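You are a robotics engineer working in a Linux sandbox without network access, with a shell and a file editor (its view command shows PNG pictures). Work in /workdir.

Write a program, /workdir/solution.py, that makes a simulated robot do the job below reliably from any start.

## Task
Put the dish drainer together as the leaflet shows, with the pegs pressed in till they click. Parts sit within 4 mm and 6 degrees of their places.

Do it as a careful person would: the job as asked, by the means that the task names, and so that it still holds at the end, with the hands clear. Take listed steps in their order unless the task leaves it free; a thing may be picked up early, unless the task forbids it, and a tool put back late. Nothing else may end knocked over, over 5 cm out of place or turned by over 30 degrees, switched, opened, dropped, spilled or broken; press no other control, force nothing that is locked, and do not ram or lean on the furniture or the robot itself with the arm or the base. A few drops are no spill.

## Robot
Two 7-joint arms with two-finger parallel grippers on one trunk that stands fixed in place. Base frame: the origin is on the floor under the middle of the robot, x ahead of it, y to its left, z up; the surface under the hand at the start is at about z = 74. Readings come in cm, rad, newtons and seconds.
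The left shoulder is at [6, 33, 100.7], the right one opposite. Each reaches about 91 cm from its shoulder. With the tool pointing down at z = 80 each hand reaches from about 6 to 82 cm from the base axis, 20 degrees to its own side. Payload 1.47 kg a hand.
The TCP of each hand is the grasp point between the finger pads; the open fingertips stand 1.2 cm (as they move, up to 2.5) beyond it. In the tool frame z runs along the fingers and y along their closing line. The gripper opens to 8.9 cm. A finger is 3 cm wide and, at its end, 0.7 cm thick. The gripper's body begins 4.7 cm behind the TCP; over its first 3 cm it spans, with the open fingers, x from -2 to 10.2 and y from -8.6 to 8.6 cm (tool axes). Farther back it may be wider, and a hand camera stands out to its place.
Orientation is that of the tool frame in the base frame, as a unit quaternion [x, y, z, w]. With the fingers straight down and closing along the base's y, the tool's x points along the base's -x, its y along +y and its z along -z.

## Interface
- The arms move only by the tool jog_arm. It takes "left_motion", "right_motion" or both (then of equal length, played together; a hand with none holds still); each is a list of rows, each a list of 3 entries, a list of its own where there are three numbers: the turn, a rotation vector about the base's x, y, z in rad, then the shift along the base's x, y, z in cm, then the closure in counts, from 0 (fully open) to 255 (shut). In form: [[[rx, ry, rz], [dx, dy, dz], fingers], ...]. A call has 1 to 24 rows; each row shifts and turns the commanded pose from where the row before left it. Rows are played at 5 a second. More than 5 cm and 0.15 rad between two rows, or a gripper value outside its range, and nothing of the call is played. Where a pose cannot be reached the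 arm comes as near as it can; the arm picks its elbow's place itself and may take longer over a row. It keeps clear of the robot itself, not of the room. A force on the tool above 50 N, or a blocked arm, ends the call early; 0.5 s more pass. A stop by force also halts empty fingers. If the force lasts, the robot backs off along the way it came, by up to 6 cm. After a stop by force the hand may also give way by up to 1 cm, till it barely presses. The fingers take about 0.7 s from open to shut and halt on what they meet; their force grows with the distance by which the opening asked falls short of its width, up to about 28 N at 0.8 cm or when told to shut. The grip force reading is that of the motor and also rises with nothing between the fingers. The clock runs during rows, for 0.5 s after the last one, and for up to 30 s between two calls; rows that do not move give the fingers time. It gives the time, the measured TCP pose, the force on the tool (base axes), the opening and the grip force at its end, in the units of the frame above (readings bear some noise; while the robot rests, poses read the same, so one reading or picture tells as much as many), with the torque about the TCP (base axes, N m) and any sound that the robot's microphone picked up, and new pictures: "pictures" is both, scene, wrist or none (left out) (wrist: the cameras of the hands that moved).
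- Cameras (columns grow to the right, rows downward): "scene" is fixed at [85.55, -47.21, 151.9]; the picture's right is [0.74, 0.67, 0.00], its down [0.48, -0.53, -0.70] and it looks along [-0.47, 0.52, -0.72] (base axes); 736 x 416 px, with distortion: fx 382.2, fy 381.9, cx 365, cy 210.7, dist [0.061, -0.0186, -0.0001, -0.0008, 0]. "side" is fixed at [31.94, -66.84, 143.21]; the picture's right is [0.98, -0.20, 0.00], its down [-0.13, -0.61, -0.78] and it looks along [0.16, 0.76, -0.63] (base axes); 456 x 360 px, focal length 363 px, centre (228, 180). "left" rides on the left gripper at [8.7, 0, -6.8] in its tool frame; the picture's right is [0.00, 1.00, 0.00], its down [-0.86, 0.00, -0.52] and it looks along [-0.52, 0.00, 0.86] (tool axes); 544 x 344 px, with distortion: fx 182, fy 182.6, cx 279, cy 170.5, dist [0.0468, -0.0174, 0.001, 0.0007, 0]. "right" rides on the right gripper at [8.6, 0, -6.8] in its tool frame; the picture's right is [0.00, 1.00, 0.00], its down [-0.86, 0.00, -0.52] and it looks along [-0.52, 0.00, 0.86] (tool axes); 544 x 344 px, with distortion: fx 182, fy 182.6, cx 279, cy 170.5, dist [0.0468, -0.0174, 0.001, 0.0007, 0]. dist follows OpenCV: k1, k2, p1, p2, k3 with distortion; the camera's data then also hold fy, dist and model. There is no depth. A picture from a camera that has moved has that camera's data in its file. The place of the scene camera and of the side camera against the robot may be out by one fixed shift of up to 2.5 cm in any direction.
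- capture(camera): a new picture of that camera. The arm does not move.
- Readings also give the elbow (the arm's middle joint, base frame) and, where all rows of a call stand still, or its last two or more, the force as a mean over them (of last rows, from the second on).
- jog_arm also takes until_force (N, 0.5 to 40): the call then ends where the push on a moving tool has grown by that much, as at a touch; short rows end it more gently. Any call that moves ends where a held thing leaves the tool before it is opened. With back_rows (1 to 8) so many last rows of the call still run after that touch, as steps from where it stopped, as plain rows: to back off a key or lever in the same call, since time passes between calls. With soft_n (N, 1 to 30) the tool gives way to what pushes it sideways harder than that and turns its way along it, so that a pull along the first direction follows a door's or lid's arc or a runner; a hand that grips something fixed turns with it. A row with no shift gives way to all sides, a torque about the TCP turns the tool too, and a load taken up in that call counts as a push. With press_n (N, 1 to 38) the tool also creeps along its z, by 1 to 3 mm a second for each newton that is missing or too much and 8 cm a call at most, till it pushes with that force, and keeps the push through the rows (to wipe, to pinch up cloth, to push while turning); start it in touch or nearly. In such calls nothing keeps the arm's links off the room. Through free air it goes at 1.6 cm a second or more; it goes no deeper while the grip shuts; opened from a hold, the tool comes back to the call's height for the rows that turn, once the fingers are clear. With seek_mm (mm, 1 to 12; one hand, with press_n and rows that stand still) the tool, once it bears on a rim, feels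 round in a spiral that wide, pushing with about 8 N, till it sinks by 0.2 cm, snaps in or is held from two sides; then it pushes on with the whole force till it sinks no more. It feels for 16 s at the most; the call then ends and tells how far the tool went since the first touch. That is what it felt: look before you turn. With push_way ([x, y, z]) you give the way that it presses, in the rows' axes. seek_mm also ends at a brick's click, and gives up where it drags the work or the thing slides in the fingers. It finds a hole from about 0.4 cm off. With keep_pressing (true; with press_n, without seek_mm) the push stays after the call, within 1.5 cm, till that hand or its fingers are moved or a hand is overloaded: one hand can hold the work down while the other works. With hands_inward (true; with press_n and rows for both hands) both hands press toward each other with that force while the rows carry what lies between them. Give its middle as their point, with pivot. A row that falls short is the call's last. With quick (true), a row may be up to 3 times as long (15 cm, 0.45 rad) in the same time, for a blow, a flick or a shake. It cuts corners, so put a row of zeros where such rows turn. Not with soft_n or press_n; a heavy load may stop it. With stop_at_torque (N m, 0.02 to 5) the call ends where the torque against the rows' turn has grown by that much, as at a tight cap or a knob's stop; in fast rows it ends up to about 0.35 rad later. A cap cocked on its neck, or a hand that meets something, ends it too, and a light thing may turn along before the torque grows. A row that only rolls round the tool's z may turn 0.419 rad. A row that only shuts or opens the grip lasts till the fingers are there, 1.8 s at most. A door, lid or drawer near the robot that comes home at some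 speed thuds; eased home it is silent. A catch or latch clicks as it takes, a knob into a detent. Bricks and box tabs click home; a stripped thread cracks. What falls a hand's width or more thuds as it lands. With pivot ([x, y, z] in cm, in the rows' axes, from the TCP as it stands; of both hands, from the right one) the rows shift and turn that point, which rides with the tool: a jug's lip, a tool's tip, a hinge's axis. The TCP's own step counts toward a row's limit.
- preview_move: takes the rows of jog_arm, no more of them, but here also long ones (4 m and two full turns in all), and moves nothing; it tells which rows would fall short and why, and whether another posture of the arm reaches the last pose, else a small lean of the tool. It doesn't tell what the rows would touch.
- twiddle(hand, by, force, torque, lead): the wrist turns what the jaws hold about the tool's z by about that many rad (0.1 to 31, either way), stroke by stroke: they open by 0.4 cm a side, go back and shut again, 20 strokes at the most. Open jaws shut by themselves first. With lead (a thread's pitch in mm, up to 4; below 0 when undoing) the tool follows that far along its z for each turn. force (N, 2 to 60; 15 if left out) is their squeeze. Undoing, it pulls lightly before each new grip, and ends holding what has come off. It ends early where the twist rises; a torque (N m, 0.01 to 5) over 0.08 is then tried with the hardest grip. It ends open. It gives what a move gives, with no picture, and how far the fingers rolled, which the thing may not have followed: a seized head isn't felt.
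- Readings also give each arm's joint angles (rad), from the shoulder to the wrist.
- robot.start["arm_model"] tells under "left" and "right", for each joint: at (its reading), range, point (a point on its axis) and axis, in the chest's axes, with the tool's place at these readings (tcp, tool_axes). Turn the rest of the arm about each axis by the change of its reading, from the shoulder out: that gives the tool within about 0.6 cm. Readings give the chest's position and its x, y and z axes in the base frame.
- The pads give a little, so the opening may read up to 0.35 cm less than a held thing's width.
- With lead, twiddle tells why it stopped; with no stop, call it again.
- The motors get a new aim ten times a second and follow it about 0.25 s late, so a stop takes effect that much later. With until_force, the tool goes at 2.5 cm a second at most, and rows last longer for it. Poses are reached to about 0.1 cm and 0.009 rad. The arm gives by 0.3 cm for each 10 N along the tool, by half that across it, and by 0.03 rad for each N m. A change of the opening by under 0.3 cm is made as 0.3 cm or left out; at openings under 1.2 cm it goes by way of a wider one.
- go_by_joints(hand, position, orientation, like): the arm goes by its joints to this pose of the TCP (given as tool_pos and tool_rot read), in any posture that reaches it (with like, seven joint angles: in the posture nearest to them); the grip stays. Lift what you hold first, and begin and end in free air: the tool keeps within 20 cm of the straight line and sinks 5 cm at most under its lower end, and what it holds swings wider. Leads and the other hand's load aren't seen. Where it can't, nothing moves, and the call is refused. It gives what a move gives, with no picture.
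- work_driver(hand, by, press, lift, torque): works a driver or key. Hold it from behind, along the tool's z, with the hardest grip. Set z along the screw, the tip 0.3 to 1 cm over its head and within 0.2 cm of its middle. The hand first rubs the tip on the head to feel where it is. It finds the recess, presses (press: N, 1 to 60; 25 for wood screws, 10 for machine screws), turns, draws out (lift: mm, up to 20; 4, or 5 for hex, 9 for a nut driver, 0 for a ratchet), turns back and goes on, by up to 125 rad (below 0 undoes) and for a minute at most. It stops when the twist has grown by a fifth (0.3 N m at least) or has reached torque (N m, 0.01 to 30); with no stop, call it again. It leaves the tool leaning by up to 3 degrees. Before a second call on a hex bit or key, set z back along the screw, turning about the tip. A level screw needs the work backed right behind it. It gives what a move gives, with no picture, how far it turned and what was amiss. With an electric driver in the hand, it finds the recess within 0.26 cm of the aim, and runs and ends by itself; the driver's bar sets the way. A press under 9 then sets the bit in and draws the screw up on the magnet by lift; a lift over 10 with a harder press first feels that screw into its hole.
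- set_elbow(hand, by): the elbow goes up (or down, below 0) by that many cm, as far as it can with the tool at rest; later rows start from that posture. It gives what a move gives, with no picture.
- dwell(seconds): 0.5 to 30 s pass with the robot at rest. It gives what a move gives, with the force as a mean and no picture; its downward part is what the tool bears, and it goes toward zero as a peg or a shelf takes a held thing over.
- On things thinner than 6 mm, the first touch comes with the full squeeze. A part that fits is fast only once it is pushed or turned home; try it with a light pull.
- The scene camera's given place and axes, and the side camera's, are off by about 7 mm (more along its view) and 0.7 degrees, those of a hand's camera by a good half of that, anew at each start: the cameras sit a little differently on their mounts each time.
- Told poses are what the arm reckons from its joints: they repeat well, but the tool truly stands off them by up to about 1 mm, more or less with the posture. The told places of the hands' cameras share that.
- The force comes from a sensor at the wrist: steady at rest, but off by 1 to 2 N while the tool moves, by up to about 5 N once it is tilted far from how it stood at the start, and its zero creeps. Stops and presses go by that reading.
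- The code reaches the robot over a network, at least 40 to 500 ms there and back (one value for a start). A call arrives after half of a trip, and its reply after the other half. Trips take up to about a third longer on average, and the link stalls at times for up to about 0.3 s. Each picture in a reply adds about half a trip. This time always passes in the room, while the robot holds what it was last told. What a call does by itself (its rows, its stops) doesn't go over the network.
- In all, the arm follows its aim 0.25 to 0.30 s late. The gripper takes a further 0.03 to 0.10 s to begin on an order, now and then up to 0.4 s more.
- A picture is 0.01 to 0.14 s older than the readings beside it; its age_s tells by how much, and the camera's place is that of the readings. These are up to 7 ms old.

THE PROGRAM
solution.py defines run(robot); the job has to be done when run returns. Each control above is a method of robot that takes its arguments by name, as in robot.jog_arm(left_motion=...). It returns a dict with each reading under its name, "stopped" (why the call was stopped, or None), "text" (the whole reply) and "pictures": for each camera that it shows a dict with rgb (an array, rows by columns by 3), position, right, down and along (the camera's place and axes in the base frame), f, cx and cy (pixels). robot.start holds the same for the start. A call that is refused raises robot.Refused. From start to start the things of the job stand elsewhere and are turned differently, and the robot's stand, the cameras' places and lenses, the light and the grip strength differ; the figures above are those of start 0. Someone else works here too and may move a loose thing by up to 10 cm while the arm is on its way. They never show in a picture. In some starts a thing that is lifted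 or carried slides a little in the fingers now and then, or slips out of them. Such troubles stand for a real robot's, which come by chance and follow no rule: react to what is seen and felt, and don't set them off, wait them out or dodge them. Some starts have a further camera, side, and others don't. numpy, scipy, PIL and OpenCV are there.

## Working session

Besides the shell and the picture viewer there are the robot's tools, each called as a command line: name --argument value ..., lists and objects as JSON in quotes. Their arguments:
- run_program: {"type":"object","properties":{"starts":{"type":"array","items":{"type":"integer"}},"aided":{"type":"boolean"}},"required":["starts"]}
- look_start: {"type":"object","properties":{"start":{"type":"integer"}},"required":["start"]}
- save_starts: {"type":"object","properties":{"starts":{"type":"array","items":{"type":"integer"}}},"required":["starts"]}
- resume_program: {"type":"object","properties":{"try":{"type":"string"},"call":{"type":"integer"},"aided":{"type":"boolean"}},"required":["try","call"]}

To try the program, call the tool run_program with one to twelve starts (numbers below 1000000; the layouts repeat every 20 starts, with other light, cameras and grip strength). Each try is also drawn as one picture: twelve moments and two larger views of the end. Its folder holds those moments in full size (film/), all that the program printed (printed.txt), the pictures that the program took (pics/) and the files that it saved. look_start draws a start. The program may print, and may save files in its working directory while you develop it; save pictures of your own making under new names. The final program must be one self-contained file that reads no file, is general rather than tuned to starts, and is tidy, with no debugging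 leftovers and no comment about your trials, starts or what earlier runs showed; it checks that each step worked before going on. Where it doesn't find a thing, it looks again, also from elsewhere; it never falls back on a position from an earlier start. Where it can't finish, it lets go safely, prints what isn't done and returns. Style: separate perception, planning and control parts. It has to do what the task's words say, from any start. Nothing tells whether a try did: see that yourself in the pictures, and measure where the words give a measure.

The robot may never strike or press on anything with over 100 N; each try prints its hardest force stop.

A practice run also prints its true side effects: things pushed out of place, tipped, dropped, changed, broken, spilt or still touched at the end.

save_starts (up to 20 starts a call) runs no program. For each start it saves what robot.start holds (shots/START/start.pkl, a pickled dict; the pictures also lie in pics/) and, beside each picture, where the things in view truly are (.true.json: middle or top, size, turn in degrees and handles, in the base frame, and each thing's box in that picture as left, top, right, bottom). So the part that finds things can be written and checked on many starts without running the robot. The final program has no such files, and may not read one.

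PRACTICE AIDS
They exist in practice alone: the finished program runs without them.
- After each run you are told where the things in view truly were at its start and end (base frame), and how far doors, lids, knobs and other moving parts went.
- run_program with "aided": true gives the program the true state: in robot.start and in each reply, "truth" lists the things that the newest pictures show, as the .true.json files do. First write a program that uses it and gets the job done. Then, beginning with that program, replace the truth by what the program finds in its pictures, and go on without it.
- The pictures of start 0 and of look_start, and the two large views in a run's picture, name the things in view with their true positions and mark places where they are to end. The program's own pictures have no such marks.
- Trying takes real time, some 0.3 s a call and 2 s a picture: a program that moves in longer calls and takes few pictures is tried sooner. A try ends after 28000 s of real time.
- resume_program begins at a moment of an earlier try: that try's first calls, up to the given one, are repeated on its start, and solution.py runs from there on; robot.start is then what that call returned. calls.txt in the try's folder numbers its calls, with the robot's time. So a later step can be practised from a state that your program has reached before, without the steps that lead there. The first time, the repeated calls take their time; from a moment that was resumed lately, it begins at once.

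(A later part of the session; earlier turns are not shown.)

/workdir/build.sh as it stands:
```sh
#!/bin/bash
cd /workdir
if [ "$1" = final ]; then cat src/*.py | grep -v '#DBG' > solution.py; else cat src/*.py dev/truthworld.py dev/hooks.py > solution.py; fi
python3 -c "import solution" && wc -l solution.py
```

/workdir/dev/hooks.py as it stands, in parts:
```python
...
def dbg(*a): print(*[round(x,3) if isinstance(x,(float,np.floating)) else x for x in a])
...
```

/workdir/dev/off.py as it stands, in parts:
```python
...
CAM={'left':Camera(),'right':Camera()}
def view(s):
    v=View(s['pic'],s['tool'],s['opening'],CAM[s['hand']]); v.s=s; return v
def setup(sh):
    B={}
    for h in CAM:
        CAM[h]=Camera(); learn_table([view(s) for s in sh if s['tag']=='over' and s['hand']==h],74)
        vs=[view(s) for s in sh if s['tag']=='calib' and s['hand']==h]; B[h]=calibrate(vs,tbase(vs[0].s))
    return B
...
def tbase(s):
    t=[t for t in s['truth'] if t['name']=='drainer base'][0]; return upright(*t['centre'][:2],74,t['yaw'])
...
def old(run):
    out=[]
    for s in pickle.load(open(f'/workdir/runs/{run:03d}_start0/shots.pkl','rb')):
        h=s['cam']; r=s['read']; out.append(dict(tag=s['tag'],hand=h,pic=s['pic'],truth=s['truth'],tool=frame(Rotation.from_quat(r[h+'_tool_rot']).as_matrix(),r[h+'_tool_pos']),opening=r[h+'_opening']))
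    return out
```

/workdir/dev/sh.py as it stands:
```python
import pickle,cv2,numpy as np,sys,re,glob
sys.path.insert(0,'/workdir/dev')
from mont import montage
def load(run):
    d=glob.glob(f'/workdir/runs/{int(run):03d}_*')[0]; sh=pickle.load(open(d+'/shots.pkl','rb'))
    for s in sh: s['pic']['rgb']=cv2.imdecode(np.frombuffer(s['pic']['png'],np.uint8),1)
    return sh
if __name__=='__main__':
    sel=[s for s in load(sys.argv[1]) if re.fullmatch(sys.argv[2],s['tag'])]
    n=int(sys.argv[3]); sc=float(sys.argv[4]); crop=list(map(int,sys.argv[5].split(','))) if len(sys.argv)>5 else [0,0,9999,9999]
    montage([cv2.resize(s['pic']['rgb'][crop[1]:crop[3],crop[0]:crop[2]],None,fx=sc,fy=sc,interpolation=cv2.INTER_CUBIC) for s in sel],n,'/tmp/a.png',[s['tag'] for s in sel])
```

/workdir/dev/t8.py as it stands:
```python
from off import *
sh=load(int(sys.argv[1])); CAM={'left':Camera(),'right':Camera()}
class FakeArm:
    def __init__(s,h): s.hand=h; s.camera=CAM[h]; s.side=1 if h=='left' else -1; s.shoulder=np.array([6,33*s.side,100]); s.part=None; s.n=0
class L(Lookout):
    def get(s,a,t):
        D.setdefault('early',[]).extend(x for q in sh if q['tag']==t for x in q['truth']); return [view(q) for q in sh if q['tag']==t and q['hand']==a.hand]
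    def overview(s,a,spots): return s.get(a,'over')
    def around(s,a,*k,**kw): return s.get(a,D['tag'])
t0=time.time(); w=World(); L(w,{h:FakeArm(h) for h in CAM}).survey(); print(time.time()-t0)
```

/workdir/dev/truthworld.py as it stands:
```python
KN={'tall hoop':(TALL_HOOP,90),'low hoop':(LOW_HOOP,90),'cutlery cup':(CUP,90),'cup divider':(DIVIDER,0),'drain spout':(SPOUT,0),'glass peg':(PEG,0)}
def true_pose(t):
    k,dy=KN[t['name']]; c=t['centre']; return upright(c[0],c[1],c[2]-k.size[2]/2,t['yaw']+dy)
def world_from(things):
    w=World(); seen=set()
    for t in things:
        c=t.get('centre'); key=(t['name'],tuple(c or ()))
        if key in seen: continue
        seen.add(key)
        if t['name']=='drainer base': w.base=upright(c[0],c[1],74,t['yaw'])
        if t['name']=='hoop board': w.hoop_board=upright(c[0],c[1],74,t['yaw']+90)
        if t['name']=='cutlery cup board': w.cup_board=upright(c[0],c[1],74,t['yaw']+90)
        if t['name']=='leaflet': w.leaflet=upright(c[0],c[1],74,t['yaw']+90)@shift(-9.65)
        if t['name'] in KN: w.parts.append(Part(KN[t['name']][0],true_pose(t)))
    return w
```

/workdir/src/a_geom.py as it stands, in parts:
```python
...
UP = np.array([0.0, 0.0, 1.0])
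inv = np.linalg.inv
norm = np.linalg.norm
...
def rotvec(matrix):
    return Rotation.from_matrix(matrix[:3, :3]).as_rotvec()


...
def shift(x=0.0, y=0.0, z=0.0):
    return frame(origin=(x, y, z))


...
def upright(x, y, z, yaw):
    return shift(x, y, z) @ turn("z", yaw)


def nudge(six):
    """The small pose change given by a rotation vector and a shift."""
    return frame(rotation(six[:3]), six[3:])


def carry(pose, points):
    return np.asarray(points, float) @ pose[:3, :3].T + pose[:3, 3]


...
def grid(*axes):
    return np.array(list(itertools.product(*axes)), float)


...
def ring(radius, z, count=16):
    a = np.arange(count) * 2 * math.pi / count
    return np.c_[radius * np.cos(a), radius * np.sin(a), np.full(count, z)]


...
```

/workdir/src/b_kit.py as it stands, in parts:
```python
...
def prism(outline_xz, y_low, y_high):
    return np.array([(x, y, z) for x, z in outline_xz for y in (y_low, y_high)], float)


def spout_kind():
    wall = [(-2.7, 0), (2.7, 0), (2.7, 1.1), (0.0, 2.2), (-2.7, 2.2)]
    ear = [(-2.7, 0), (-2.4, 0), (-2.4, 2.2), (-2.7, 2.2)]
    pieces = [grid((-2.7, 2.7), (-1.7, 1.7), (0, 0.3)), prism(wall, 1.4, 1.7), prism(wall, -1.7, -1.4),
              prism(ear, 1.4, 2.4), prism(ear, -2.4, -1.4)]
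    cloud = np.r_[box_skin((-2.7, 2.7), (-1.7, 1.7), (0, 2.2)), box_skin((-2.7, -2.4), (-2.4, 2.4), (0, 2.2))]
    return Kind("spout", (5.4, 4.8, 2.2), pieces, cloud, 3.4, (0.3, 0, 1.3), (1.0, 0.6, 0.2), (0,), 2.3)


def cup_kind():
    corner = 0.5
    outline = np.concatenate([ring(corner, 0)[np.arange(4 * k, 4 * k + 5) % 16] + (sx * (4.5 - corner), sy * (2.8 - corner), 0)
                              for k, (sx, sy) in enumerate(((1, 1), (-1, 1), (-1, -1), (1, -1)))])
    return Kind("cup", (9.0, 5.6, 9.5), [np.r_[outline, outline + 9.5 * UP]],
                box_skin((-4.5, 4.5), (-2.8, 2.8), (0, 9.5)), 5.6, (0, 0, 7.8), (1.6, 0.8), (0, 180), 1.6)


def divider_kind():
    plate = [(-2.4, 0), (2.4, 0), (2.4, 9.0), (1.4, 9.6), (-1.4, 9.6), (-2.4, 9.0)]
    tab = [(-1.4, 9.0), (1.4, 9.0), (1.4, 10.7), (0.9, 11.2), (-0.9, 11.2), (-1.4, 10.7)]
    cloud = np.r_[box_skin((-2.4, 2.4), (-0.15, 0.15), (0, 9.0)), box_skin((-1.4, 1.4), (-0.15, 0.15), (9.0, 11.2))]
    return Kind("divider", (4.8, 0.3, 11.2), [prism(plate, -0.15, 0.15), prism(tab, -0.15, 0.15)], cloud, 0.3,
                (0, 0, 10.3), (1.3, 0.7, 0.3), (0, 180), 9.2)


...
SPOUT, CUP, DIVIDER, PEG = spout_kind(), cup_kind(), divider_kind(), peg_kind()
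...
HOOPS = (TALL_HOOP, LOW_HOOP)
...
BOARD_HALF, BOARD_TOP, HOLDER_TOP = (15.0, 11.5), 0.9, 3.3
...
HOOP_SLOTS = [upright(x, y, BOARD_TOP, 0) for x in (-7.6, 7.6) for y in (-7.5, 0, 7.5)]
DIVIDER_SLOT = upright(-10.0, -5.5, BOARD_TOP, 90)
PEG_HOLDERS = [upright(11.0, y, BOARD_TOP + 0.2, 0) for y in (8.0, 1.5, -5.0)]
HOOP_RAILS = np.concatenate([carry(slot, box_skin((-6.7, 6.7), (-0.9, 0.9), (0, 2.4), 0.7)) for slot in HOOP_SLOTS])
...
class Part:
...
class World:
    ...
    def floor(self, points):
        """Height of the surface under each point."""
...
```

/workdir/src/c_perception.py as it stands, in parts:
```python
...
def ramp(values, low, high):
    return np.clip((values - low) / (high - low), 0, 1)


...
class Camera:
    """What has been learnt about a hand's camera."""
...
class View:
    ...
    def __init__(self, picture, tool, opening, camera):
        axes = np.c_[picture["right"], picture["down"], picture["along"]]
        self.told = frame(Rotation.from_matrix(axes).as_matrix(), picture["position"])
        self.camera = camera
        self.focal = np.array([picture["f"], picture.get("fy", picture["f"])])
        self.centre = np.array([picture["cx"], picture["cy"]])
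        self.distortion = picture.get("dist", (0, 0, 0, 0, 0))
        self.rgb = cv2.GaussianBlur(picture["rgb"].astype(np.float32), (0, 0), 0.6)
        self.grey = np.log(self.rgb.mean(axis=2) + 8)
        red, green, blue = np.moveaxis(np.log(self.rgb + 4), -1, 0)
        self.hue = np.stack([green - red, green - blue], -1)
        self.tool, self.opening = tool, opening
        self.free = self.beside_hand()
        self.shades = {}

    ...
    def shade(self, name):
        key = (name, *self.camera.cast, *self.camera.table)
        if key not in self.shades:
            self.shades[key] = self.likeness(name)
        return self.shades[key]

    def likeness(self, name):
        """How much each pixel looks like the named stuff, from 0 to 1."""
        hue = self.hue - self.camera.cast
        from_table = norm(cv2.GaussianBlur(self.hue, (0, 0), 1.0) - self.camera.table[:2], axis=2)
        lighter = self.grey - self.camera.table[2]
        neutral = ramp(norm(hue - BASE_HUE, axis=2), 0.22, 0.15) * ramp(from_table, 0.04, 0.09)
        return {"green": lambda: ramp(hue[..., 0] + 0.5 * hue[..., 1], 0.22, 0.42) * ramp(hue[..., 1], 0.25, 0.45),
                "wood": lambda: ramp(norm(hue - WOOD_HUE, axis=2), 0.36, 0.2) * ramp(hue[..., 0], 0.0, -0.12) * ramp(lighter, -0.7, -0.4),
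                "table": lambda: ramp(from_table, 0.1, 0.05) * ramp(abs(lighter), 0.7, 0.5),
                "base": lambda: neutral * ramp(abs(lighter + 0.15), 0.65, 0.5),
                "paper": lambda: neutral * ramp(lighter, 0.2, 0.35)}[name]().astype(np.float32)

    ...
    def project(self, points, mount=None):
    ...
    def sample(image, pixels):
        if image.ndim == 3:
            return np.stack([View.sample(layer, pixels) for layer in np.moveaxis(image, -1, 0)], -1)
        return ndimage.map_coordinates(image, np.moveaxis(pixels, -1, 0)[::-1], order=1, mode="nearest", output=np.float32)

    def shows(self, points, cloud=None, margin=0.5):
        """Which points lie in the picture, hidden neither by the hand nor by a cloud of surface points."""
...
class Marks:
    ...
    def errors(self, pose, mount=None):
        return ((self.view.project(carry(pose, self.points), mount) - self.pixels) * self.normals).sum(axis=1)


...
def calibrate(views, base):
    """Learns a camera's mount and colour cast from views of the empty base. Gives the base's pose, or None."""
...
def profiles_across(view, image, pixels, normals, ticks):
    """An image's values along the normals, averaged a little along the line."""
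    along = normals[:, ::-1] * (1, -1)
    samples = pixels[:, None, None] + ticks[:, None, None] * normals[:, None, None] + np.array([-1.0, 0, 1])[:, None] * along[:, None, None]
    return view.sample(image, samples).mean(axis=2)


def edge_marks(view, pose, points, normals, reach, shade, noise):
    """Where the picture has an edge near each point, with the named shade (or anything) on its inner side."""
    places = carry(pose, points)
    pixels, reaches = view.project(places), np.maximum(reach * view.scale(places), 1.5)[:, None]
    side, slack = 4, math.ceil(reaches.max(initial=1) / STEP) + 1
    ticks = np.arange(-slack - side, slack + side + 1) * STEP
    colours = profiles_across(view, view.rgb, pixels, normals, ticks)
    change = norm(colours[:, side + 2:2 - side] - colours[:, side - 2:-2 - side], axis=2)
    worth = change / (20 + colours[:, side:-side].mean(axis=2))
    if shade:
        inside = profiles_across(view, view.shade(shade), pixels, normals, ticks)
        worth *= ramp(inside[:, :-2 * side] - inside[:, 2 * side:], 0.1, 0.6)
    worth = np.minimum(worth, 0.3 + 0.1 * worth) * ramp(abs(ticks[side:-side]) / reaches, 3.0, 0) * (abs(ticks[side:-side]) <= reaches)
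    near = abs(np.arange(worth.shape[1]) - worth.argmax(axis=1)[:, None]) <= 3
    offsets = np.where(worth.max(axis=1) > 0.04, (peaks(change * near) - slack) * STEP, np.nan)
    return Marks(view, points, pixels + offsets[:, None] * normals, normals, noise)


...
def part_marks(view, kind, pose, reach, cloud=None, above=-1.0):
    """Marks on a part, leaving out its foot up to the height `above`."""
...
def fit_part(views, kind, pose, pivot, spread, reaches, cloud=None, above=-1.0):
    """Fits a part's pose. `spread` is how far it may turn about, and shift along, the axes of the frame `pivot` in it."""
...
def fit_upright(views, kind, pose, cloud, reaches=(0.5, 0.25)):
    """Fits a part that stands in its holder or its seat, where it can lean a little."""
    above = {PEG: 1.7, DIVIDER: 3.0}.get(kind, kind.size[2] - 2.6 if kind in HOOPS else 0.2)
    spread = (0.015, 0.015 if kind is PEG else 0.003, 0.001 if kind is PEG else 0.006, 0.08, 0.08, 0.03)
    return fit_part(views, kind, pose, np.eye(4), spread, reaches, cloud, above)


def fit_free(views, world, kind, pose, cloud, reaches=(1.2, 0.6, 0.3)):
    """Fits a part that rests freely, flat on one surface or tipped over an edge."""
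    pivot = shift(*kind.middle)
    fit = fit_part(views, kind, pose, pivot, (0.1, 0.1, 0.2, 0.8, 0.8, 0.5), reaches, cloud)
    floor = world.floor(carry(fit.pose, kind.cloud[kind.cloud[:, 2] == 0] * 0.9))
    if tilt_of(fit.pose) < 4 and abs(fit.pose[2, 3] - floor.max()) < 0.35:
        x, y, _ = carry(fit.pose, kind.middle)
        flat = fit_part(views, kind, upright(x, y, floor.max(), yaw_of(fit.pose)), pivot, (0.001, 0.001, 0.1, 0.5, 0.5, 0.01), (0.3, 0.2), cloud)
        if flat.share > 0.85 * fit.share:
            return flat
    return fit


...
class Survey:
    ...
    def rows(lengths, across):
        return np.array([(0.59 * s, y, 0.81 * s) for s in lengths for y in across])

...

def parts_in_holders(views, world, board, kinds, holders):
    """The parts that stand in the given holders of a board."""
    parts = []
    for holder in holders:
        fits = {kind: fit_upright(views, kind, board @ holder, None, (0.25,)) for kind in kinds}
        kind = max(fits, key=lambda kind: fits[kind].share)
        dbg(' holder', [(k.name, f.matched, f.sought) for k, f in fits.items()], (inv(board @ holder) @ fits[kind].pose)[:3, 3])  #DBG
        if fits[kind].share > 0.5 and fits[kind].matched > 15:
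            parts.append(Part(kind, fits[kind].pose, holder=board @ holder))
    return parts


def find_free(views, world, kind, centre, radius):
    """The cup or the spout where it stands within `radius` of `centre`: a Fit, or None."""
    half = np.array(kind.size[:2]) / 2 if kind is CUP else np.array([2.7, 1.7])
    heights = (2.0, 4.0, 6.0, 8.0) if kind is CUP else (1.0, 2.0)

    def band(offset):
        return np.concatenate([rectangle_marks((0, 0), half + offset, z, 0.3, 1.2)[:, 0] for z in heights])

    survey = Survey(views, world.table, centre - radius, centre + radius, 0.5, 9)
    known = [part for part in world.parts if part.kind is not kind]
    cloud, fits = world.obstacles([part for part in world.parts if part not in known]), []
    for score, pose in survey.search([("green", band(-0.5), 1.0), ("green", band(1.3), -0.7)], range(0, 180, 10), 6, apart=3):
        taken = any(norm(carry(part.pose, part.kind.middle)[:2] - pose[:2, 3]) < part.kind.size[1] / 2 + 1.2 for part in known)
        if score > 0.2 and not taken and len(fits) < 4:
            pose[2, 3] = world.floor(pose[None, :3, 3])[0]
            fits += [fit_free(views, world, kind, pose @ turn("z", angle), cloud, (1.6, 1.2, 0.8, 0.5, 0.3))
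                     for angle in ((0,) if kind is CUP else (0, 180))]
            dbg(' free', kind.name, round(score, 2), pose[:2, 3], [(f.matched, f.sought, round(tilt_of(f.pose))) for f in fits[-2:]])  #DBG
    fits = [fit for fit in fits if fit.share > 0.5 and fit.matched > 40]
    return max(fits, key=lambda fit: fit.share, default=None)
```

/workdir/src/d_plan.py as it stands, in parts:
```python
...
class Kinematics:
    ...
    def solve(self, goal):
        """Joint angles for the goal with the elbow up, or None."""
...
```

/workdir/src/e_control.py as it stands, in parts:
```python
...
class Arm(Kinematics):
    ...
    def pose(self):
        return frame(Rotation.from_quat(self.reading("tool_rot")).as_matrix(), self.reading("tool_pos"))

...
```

```bash
cd /workdir; wc -l src/*; sed -i "s/; CAM={'left':Camera(),'right':Camera()}//" dev/t8.py; cd dev; python3 t8.py 6
```

```text
  104 src/a_geom.py
  215 src/b_kit.py
  515 src/c_perception.py
  338 src/d_plan.py
  105 src/e_control.py
  292 src/f_job.py
 1569 total
rect base [(1.65, array([46.,  7.]), 12)]
rect wood [(1.42, array([50., 46.]), -6), (1.14, array([ 51., -24.]), 0)]
leaflet 1.568 [69.  5.] 3.0
orient [(2, 174), (49, 168)]
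calib 85 0.185 [ 0.004  0.002  0.002 -0.474  0.109 -0.857  0.002  0.    -0.005 -0.226 -0.062 -0.084] [0.002 0.006 0.008 0.093 0.156 0.23 ] 0.274
board 335 393 [ 50.188 -24.802  73.745] 2.561
 holder [('peg', 123, 128)] [ 0.043  0.003 -0.024]
 holder [('peg', 115, 120)] [ 0.042  0.011 -0.02 ]
 holder [('peg', 112, 119)] [ 0.034  0.031 -0.015]
 holder [('divider', 120, 133)] [-0.003  0.05  -0.028]
 free cup 1.43 [ 34.688 -16.302] [(210, 255, 0)]
 free cup 0.97 [ 32.688 -13.802] [(210, 255, 0), (210, 255, 0)]
 free cup 0.72 [ 37.188 -18.302] [(210, 255, 0), (210, 255, 0)]
 free cup 0.48 [ 34.188 -19.302] [(210, 255, 0), (90, 264, 0)]
 free spout 1.54 [ 53.188 -31.802] [(229, 274, 2), (180, 271, 0)]
 free spout 0.94 [ 30.188 -12.302] [(0, 19, 0), (0, 20, 0)]
orient [(84, 168), (8, 174)]
calib 84 0.135 [-0.004  0.002  0.     0.142 -0.04   0.373  0.002  0.001  0.004  0.129 -0.046  0.083] [0.002 0.005 0.008 0.083 0.155 0.23 ] 0.273
board 353 390 [49.219 46.239 73.536] -6.137
 holder [('peg', 0, 142)] [-0.  0.  0.]
 holder [('peg', 0, 125)] [-0.  0.  0.]
 holder [('peg', 0, 130)] [-0.  0.  0.]
 holder [('peg', 0, 143)] [0. 0. 0.]
 holder [('peg', 0, 125)] [0. 0. 0.]
 holder [('peg', 0, 128)] [0. 0. 0.]
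 holder [('tall hoop', 66, 110), ('low hoop', 23, 89)] [ 0.009  0.016 -0.038]
 holder [('tall hoop', 66, 110), ('low hoop', 10, 89)] [-0.018 -0.    -0.09 ]
 holder [('tall hoop', 17, 107), ('low hoop', 36, 86)] [ 0.026 -0.031 -0.028]
 holder [('tall hoop', 67, 106), ('low hoop', 21, 86)] [ 0.025  0.006 -0.032]
 holder [('tall hoop', 4, 111), ('low hoop', 62, 88)] [-0.022  0.027 -0.02 ]
 holder [('tall hoop', 63, 110), ('low hoop', 40, 89)] [-0.048  0.018 -0.097]
WORLD t 0 11 base T d=[-0.01  0.27] yaw=0.3
   peg [ 60.862 -16.313  75.076] T d=[-0.03  0.11  0.02] yaw=0.0 tilt=0/0.2
   peg [ 61.152 -22.798  75.08 ] T d=[-0.04  0.09  0.02] yaw=0.0 tilt=0/0.2
   peg [ 61.433 -29.273  75.085] T d=[0.08 0.08 0.01] yaw=0.0 tilt=0/0.1
   divider [ 40.394 -30.748  74.872] T d=[ 0.04 -0.07  0.03] yaw=0.4 tilt=0/0.4
   cup [ 35.281 -16.453  74.892] T d=[ 0.03 -0.05 -0.04] yaw=0.6 tilt=0/0.0
   spout [ 53.116 -31.545  74.529] T d=[-0.03  0.    0.37] yaw=0.5 tilt=0/2.4
   tall hoop [40.871 39.609 74.862] T d=[-0.08  0.09  0.04] yaw=0.2 tilt=0/0.1
   tall hoop [41.644 47.053 74.81 ] T d=[-0.06  0.15  0.09] yaw=0.1 tilt=0/0.2
   tall hoop [56.    37.972 74.868] T d=[-0.13  0.2   0.03] yaw=0.1 tilt=0/0.2
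   low hoop [56.757 45.456 74.88 ] T d=[-0.07  0.11  0.02] yaw=0.0 tilt=0/0.4
   tall hoop [57.531 52.907 74.803] T d=[-0.15  0.17  0.1 ] yaw=0.1 tilt=0/0.1
   leaflet [ 0.011 -0.496]
5.3568010330200195
```

```bash
cd /workdir; cat > dev/t9.py <<'E'
from off import *
import off
sh=load(6); B=setup(sh); w=world_from([t for s in sh[:6] for t in s['truth']]); o=old(3)
sets={}
for k,pre in ((SPOUT,'0spo_see'),(CUP,'7cup_see'),(DIVIDER,'8div_see')): sets[k]=[[view(s) for s in sh if s['tag'].startswith(pre) or s['tag']=='board' and s['hand']=='right']]
sets[PEG]=[[view(s) for s in sh if s['tag']=='board' and s['hand']=='right']]
t=CAM['right'].table; CAM['right']=Camera(table=t); vs=[view(s) for s in o if s['tag'].startswith(('base','notch'))]; b=calibrate(vs,tbase(vs[0].s))
for k,pre in ((SPOUT,'spout'),(CUP,'cup')): sets[k].append([view(s) for s in o if s['tag'].startswith(pre)])
for g in (1,2.2):
  for k,ss in sets.items():
    for vs in ss:
        for v in vs: v.rgb=cv2.GaussianBlur(((v.s['pic']['rgb']/130)**g*130).astype(np.float32),(0,0),0.6)
        p=[p for p in w.parts if p.kind is k][0]; ab={PEG:1.7,DIVIDER:3}.get(k,-1)
        f=fit_part(vs,k,p.pose,shift(*k.middle),(0.1,0.1,0.1,0.5,0.5,0.5),(0.5,0.3,0.2),None,ab)
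        ms=[part_marks(v,k,f.pose,0.25,None,ab) for v in vs]; e=np.concatenate([m.errors(f.pose) for m in ms]); d=inv(p.pose)@f.pose
        print(g,k.name,f.matched,f.sought,'bias px',np.median(e).round(2),'mad',np.median(abs(e-np.median(e))).round(2),carry(d,k.middle)-k.middle,np.degrees(rotvec(d)))
E
cd dev; python3 t9.py
```

```text
calib 84 0.148 [-0.004  0.002  0.     0.141  0.184  0.028  0.003  0.002 -0.006  0.066  0.259  0.001] [0.002 0.005 0.008 0.083 0.155 0.23 ] 0.273
calib 85 0.164 [ 0.004  0.002  0.003 -0.481  0.161 -0.931  0.     0.001 -0.005  0.072  0.093 -0.094] [0.002 0.006 0.008 0.092 0.156 0.23 ] 0.274
calib 208 0.197 [-0.003  0.004 -0.003  0.111  0.253 -0.072  0.003  0.002 -0.002  0.065  0.255  0.118] [0.001 0.001 0.    0.013 0.027 0.031] 0.037
1 spout 450 586 bias px 0.37 mad 0.42 [ 0.02  -0.082 -0.204] [ 3.795  1.077 -0.511]
1 spout 200 545 bias px 0.22 mad 0.97 [ 0.121 -0.059  0.193] [-3.652 -3.744  0.99 ]
1 cup 381 494 bias px 0.49 mad 0.59 [-0.016  0.071 -0.079] [-0.203 -0.583 -0.302]
1 cup 108 480 bias px -0.1 mad 1.36 [-0.011 -0.221 -0.115] [-1.987 -0.268 -0.101]
1 divider 256 293 bias px 0.14 mad 0.37 [ 0.071 -0.08  -0.064] [-0.384 -0.017 -0.331]
1 peg 121 128 bias px 0.03 mad 0.25 [-0.113 -0.051 -0.112] [-0.145  0.077  1.287]
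2.2 spout 483 586 bias px 0.09 mad 0.37 [-0.001 -0.055 -0.188] [ 1.667  0.41  -0.657]
2.2 spout 216 541 bias px 0.12 mad 1.05 [ 0.149 -0.13   0.067] [-7.096 -2.17   1.253]
2.2 cup 423 494 bias px 0.26 mad 0.43 [-0.052  0.046 -0.076] [-0.202 -0.13  -0.455]
2.2 cup 135 480 bias px -0.16 mad 1.15 [-0.009 -0.222 -0.063] [-2.183 -0.278  0.229]
2.2 divider 250 294 bias px 0.2 mad 0.43 [ 0.064 -0.087 -0.098] [-0.478 -0.052 -0.391]
2.2 peg 114 128 bias px -0.12 mad 0.26 [-0.107 -0.055 -0.063] [-0.167 -0.016 -0.558]
```

```bash
cd /workdir; cat > dev/t9.py <<'E'
from off import *
from scipy.optimize import minimize
sh=load(6); B=setup(sh); w=world_from([t for s in sh[:6] for t in s['truth']]); o=old(3)
sets={}
for k,pre in ((SPOUT,('0spo_see','spout')),(CUP,('7cup_see','cup_')),(DIVIDER,'8div_see')): sets[k]=[view(s) for s in sh+o if s['tag'].startswith(pre) or s['tag']=='board' and s['hand']=='right' and k is DIVIDER]
for vs in sets.values():
    for v in vs: v.rgb=cv2.GaussianBlur(((v.s['pic']['rgb']/130)**2.2*130).astype(np.float32),(0,0),0.6)
def spout(x):
    H,knee,out,ear,ew,hw,L,eb=x
    wall=[(-2.7,0),(L,0),(L,out),(knee,H),(-2.7,H)]; e=[(-2.7,eb),(-2.7+ear,eb),(-2.7+ear,H),(-2.7,H)]
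    return [grid((-2.7,L),(-hw,hw),(0,0.3)),prism(wall,hw-0.3,hw),prism(wall,-hw,-hw+0.3),prism(e,1.4,ew),prism(e,-ew,-1.4)]
def cup(x):
    a,b,c,H,a0,b0=x
    f=lambda a,b,z:np.concatenate([ring(c,z)[np.arange(4*k,4*k+5)%16]+(sx*(a-c),sy*(b-c),0) for k,(sx,sy) in enumerate(((1,1),(-1,1),(-1,-1),(1,-1)))])
    return [np.r_[f(a0,b0,0),f(a,b,H)]]
def div(x):
    w,s1,s2,tw,t1,tw2,H=x
    return [prism([(-w,0),(w,0),(w,s1),(tw,s2),(-tw,s2),(-w,s1)],-.15,.15),prism([(-tw,8),(tw,8),(tw,t1),(tw2,H),(-tw2,H),(-tw,t1)],-.15,.15)]
for k,mk,x in ((SPOUT,spout,[2.2,0,1.1,.3,2.4,1.7,2.7,0]),(CUP,cup,[4.5,2.8,.5,9.5,4.5,2.8]),(DIVIDER,div,[2.4,9,9.6,1.4,10.7,.9,11.2])):
    vs=sets[k]; pose=[p for p in w.parts if p.kind is k][0].pose; x=np.array(x,float); ab=3 if k is DIVIDER else -1; st=np.zeros(6); x0=x.copy()
    for it in range(5):
        k.pieces=mk(x); V=np.concatenate(k.pieces); ms=[part_marks(v,k,pose@nudge(st),0.3,None,ab) for v in vs]
        # each mark lies on a segment between two vertices of a piece
        segs=[]; n0=0
        for pc in k.pieces: segs+=[(n0+i,n0+j) for i in range(len(pc)) for j in range(i)]; n0+=len(pc)
        segs=np.array(segs); A,Bq=V[segs[:,0]],V[segs[:,1]]; bar=[]
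        for m in ms:
            t=np.clip(((m.points[:,None]-A)*(Bq-A)).sum(2)/np.maximum(((Bq-A)**2).sum(1),1e-9),0,1); d=norm(A+t[...,None]*(Bq-A)-m.points[:,None],axis=2); j=d.argmin(1); bar.append((segs[j],t[np.arange(len(j)),j][:,None]))
        def mis(z):
            V=np.concatenate(mk(x0+z[6:]))
            for m,(sg,t) in zip(ms,bar): m.points=V[sg[:,0]]*(1-t)+V[sg[:,1]]*t
            return np.concatenate([m.errors(pose@nudge(z[:6])) for m in ms])/0.5
        z,d=solve(mis,np.r_[st,x-x0],np.r_[.001,.001,.1,.5,.5,.1,np.full(len(x),0.4)]); st=z[:6]; x=x0+z[6:]
    print(k.name,st,'\n',x,'\n',d[6:],np.median(abs(mis(z)))*.5)
E
cd dev; python3 t9.py
```

```text
calib 84 0.148 [-0.004  0.002  0.     0.141  0.184  0.028  0.003  0.002 -0.006  0.066  0.259  0.001] [0.002 0.005 0.008 0.083 0.155 0.23 ] 0.273
calib 85 0.164 [ 0.004  0.002  0.003 -0.481  0.161 -0.931  0.     0.001 -0.005  0.072  0.093 -0.094] [0.002 0.006 0.008 0.092 0.156 0.23 ] 0.274
spout [ 0.    -0.    -0.005 -0.002 -0.059 -0.075] 
 [2.002 0.224 0.917 0.349 2.403 1.719 2.672 0.054] 
 [0.021 0.125 0.039 0.017 0.011 0.005 0.009 0.033] 0.28720199755591413
cup [-0.001 -0.001 -0.002 -0.065  0.078  0.111] 
 [4.518 2.798 0.625 9.291 4.495 2.745] 
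 [0.006 0.005 0.017 0.052 0.008 0.011] 0.3236396217628731
divider [-0.001  0.    -0.003  0.071 -0.051 -0.01 ] 
 [ 2.347  8.892  9.457  1.325 10.867  0.983 11.126] 
 [0.008 0.095 0.104 0.015 0.096 0.058 0.09 ] 0.3323677106367484
```

```bash
cd /workdir; python3 - <<'E'
s=open('src/b_kit.py').read()
s=s.replace("wall = [(-2.7, 0), (2.7, 0), (2.7, 1.1), (0.0, 2.2), (-2.7, 2.2)]","wall = [(-2.7, 0), (2.7, 0), (2.7, 0.9), (0.2, 2.05), (-2.7, 2.05)]").replace("ear = [(-2.7, 0), (-2.4, 0), (-2.4, 2.2), (-2.7, 2.2)]","ear = [(-2.7, 0), (-2.35, 0), (-2.35, 2.05), (-2.7, 2.05)]")
s=s.replace("corner = 0.5\n","corner = 0.6\n").replace("np.r_[outline, outline + 9.5 * UP]","np.r_[outline, outline + 9.45 * UP]")
s=s.replace("plate = [(-2.4, 0), (2.4, 0), (2.4, 9.0), (1.4, 9.6), (-1.4, 9.6), (-2.4, 9.0)]","plate = [(-2.38, 0), (2.38, 0), (2.38, 8.9), (1.35, 9.45), (-1.35, 9.45), (-2.38, 8.9)]").replace("tab = [(-1.4, 9.0), (1.4, 9.0), (1.4, 10.7), (0.9, 11.2), (-0.9, 11.2), (-1.4, 10.7)]","tab = [(-1.35, 8.0), (1.35, 8.0), (1.35, 10.85), (1.0, 11.15), (-1.0, 11.15), (-1.35, 10.85)]")
s=s.replace("upright(-10.0, -5.5, BOARD_TOP, 90)","upright(-9.97, -5.5, BOARD_TOP, 90)").replace("upright(11.0, y, BOARD_TOP + 0.2, 0)","upright(11.02, y, BOARD_TOP + 0.2, 0)")
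open('src/b_kit.py','w').write(s)
s=open('src/c_perception.py').read()
s=s.replace('''        self.grey = np.log''','''        self.light = cv2.GaussianBlur(130 * (picture["rgb"] / np.float32(130)) ** 2.2, (0, 0), 0.6)
        self.grey = np.log''')
s=s.replace('''    colours = profiles_across(view, view.rgb, pixels, normals, ticks)
    change = norm(colours[:, side + 2:2 - side] - colours[:, side - 2:-2 - side], axis=2)
    worth = change / (20 + colours[:, side:-side].mean(axis=2))
''','''    colours, light = (profiles_across(view, image, pixels, normals, ticks) for image in (view.rgb, view.light))
    worth, change = (norm(rows[:, side + 2:2 - side] - rows[:, side - 2:-2 - side], axis=2) for rows in (colours, light))
    worth /= 20 + colours[:, side:-side].mean(axis=2)
''')
s=s.replace("abs(fit.pose[2, 3] - floor.max()) < 0.35","abs(fit.pose[2, 3] - floor.max()) < 0.5")
s=s.replace('''                "paper":''','''                "metal": lambda: ramp(hue[..., 0], -0.16, -0.08) * ramp(from_table, 0.04, 0.09) * ramp(hue[..., 1], 0.45, 0.3),
                "paper":''')
a=s.index('def parts_in_holders'); b=s.index('def find_free')
s=s[:a]+'''def presence(views, kind, pose):
    """From 0 to 1: how clearly the views show the part standing in its holder at `pose`."""
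    if kind not in HOOPS:
        fit = fit_upright(views, kind, pose, None, (0.25,))
        return fit.share * (fit.matched > 15)
    bar = carry(pose, kind.pieces[0][kind.pieces[0][:, 2] > kind.size[2] - 0.6])
    values = np.concatenate([view.sample(view.shade("metal"), view.project(bar[view.shows(bar)])) for view in views])
    return values.sum() / max(len(values), 15)


def parts_in_holders(views, board, kinds, holders):
    """The parts that stand in the given holders of a board."""
    parts = []
    for pose in (board @ holder for holder in holders):
        evidence = {kind: presence(views, kind, pose) for kind in kinds}
        kind = max(evidence, key=evidence.get)
        dbg(' holder', {k.name: round(float(e), 2) for k, e in evidence.items()})  #DBG
        if evidence[kind] > 0.5:
            parts.append(Part(kind, pose, holder=pose))
    return parts


'''+s[b:]
open('src/c_perception.py','w').write(s)
s=open('src/f_job.py').read()
s=s.replace("parts_in_holders(views, world, ","parts_in_holders(views, ")
open('src/f_job.py','w').write(s)
E
cd dev; python3 t8.py 6 | grep -v "free cup\|rect\|peg"; cd ..; ./build.sh
```

```text
leaflet 1.568 [69.  5.] 3.0
orient [(2, 174), (49, 168)]
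calib 85 0.185 [ 0.004  0.002  0.002 -0.474  0.109 -0.857  0.002  0.    -0.005 -0.226 -0.062 -0.084] [0.002 0.006 0.008 0.093 0.156 0.23 ] 0.274
board 338 394 [ 50.185 -24.804  73.682] 2.559
 holder {'divider': 0.88}
 free spout 1.54 [ 53.185 -31.804] [(237, 278, 0), (183, 270, 0)]
 free spout 0.94 [ 30.185 -12.304] [(0, 19, 0), (0, 20, 0)]
orient [(84, 168), (8, 174)]
calib 84 0.135 [-0.004  0.002  0.     0.142 -0.04   0.373  0.002  0.001  0.004  0.129 -0.046  0.083] [0.002 0.005 0.008 0.083 0.155 0.23 ] 0.273
board 354 391 [49.216 46.238 73.504] -6.139
 holder {'tall hoop': 0.67, 'low hoop': 0.29}
 holder {'tall hoop': 0.75, 'low hoop': 0.0}
 holder {'tall hoop': 0.0, 'low hoop': 0.71}
 holder {'tall hoop': 0.83, 'low hoop': 0.32}
 holder {'tall hoop': 0.04, 'low hoop': 0.66}
 holder {'tall hoop': 0.9, 'low hoop': 0.39}
WORLD t 0 12 base T d=[-0.01  0.27] yaw=0.3
   divider [ 40.47  -30.743  74.9  ] T d=[ 0.04 -0.03  0.  ] yaw=0.4 tilt=0/0.0
   cup [ 35.328 -16.463  74.89 ] T d=[ 0.06 -0.02 -0.04] yaw=0.7 tilt=0/0.0
   spout [ 53.079 -31.486  74.893] T d=[ 0.01 -0.02  0.01] yaw=0.4 tilt=0/0.0
   tall hoop [40.858 39.594 74.9  ] T d=[-0.07  0.1  -0.  ] yaw=0.1 tilt=0/0.0
   tall hoop [41.66  47.051 74.9  ] T d=[-0.08  0.14 -0.  ] yaw=0.1 tilt=0/0.0
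   low hoop [42.462 54.508 74.9  ] T d=[-0.18  0.17 -0.  ] yaw=0.1 tilt=0/0.0
   tall hoop [55.971 37.968 74.9  ] T d=[-0.1   0.22 -0.  ] yaw=0.1 tilt=0/0.0
   low hoop [56.773 45.425 74.9  ] T d=[-0.09  0.17 -0.  ] yaw=0.1 tilt=0/0.0
   tall hoop [57.575 52.882 74.9  ] T d=[-0.2  0.2 -0. ] yaw=0.1 tilt=0/0.0
   leaflet [ 0.011 -0.496]
5.3181726932525635
1649 solution.py
```

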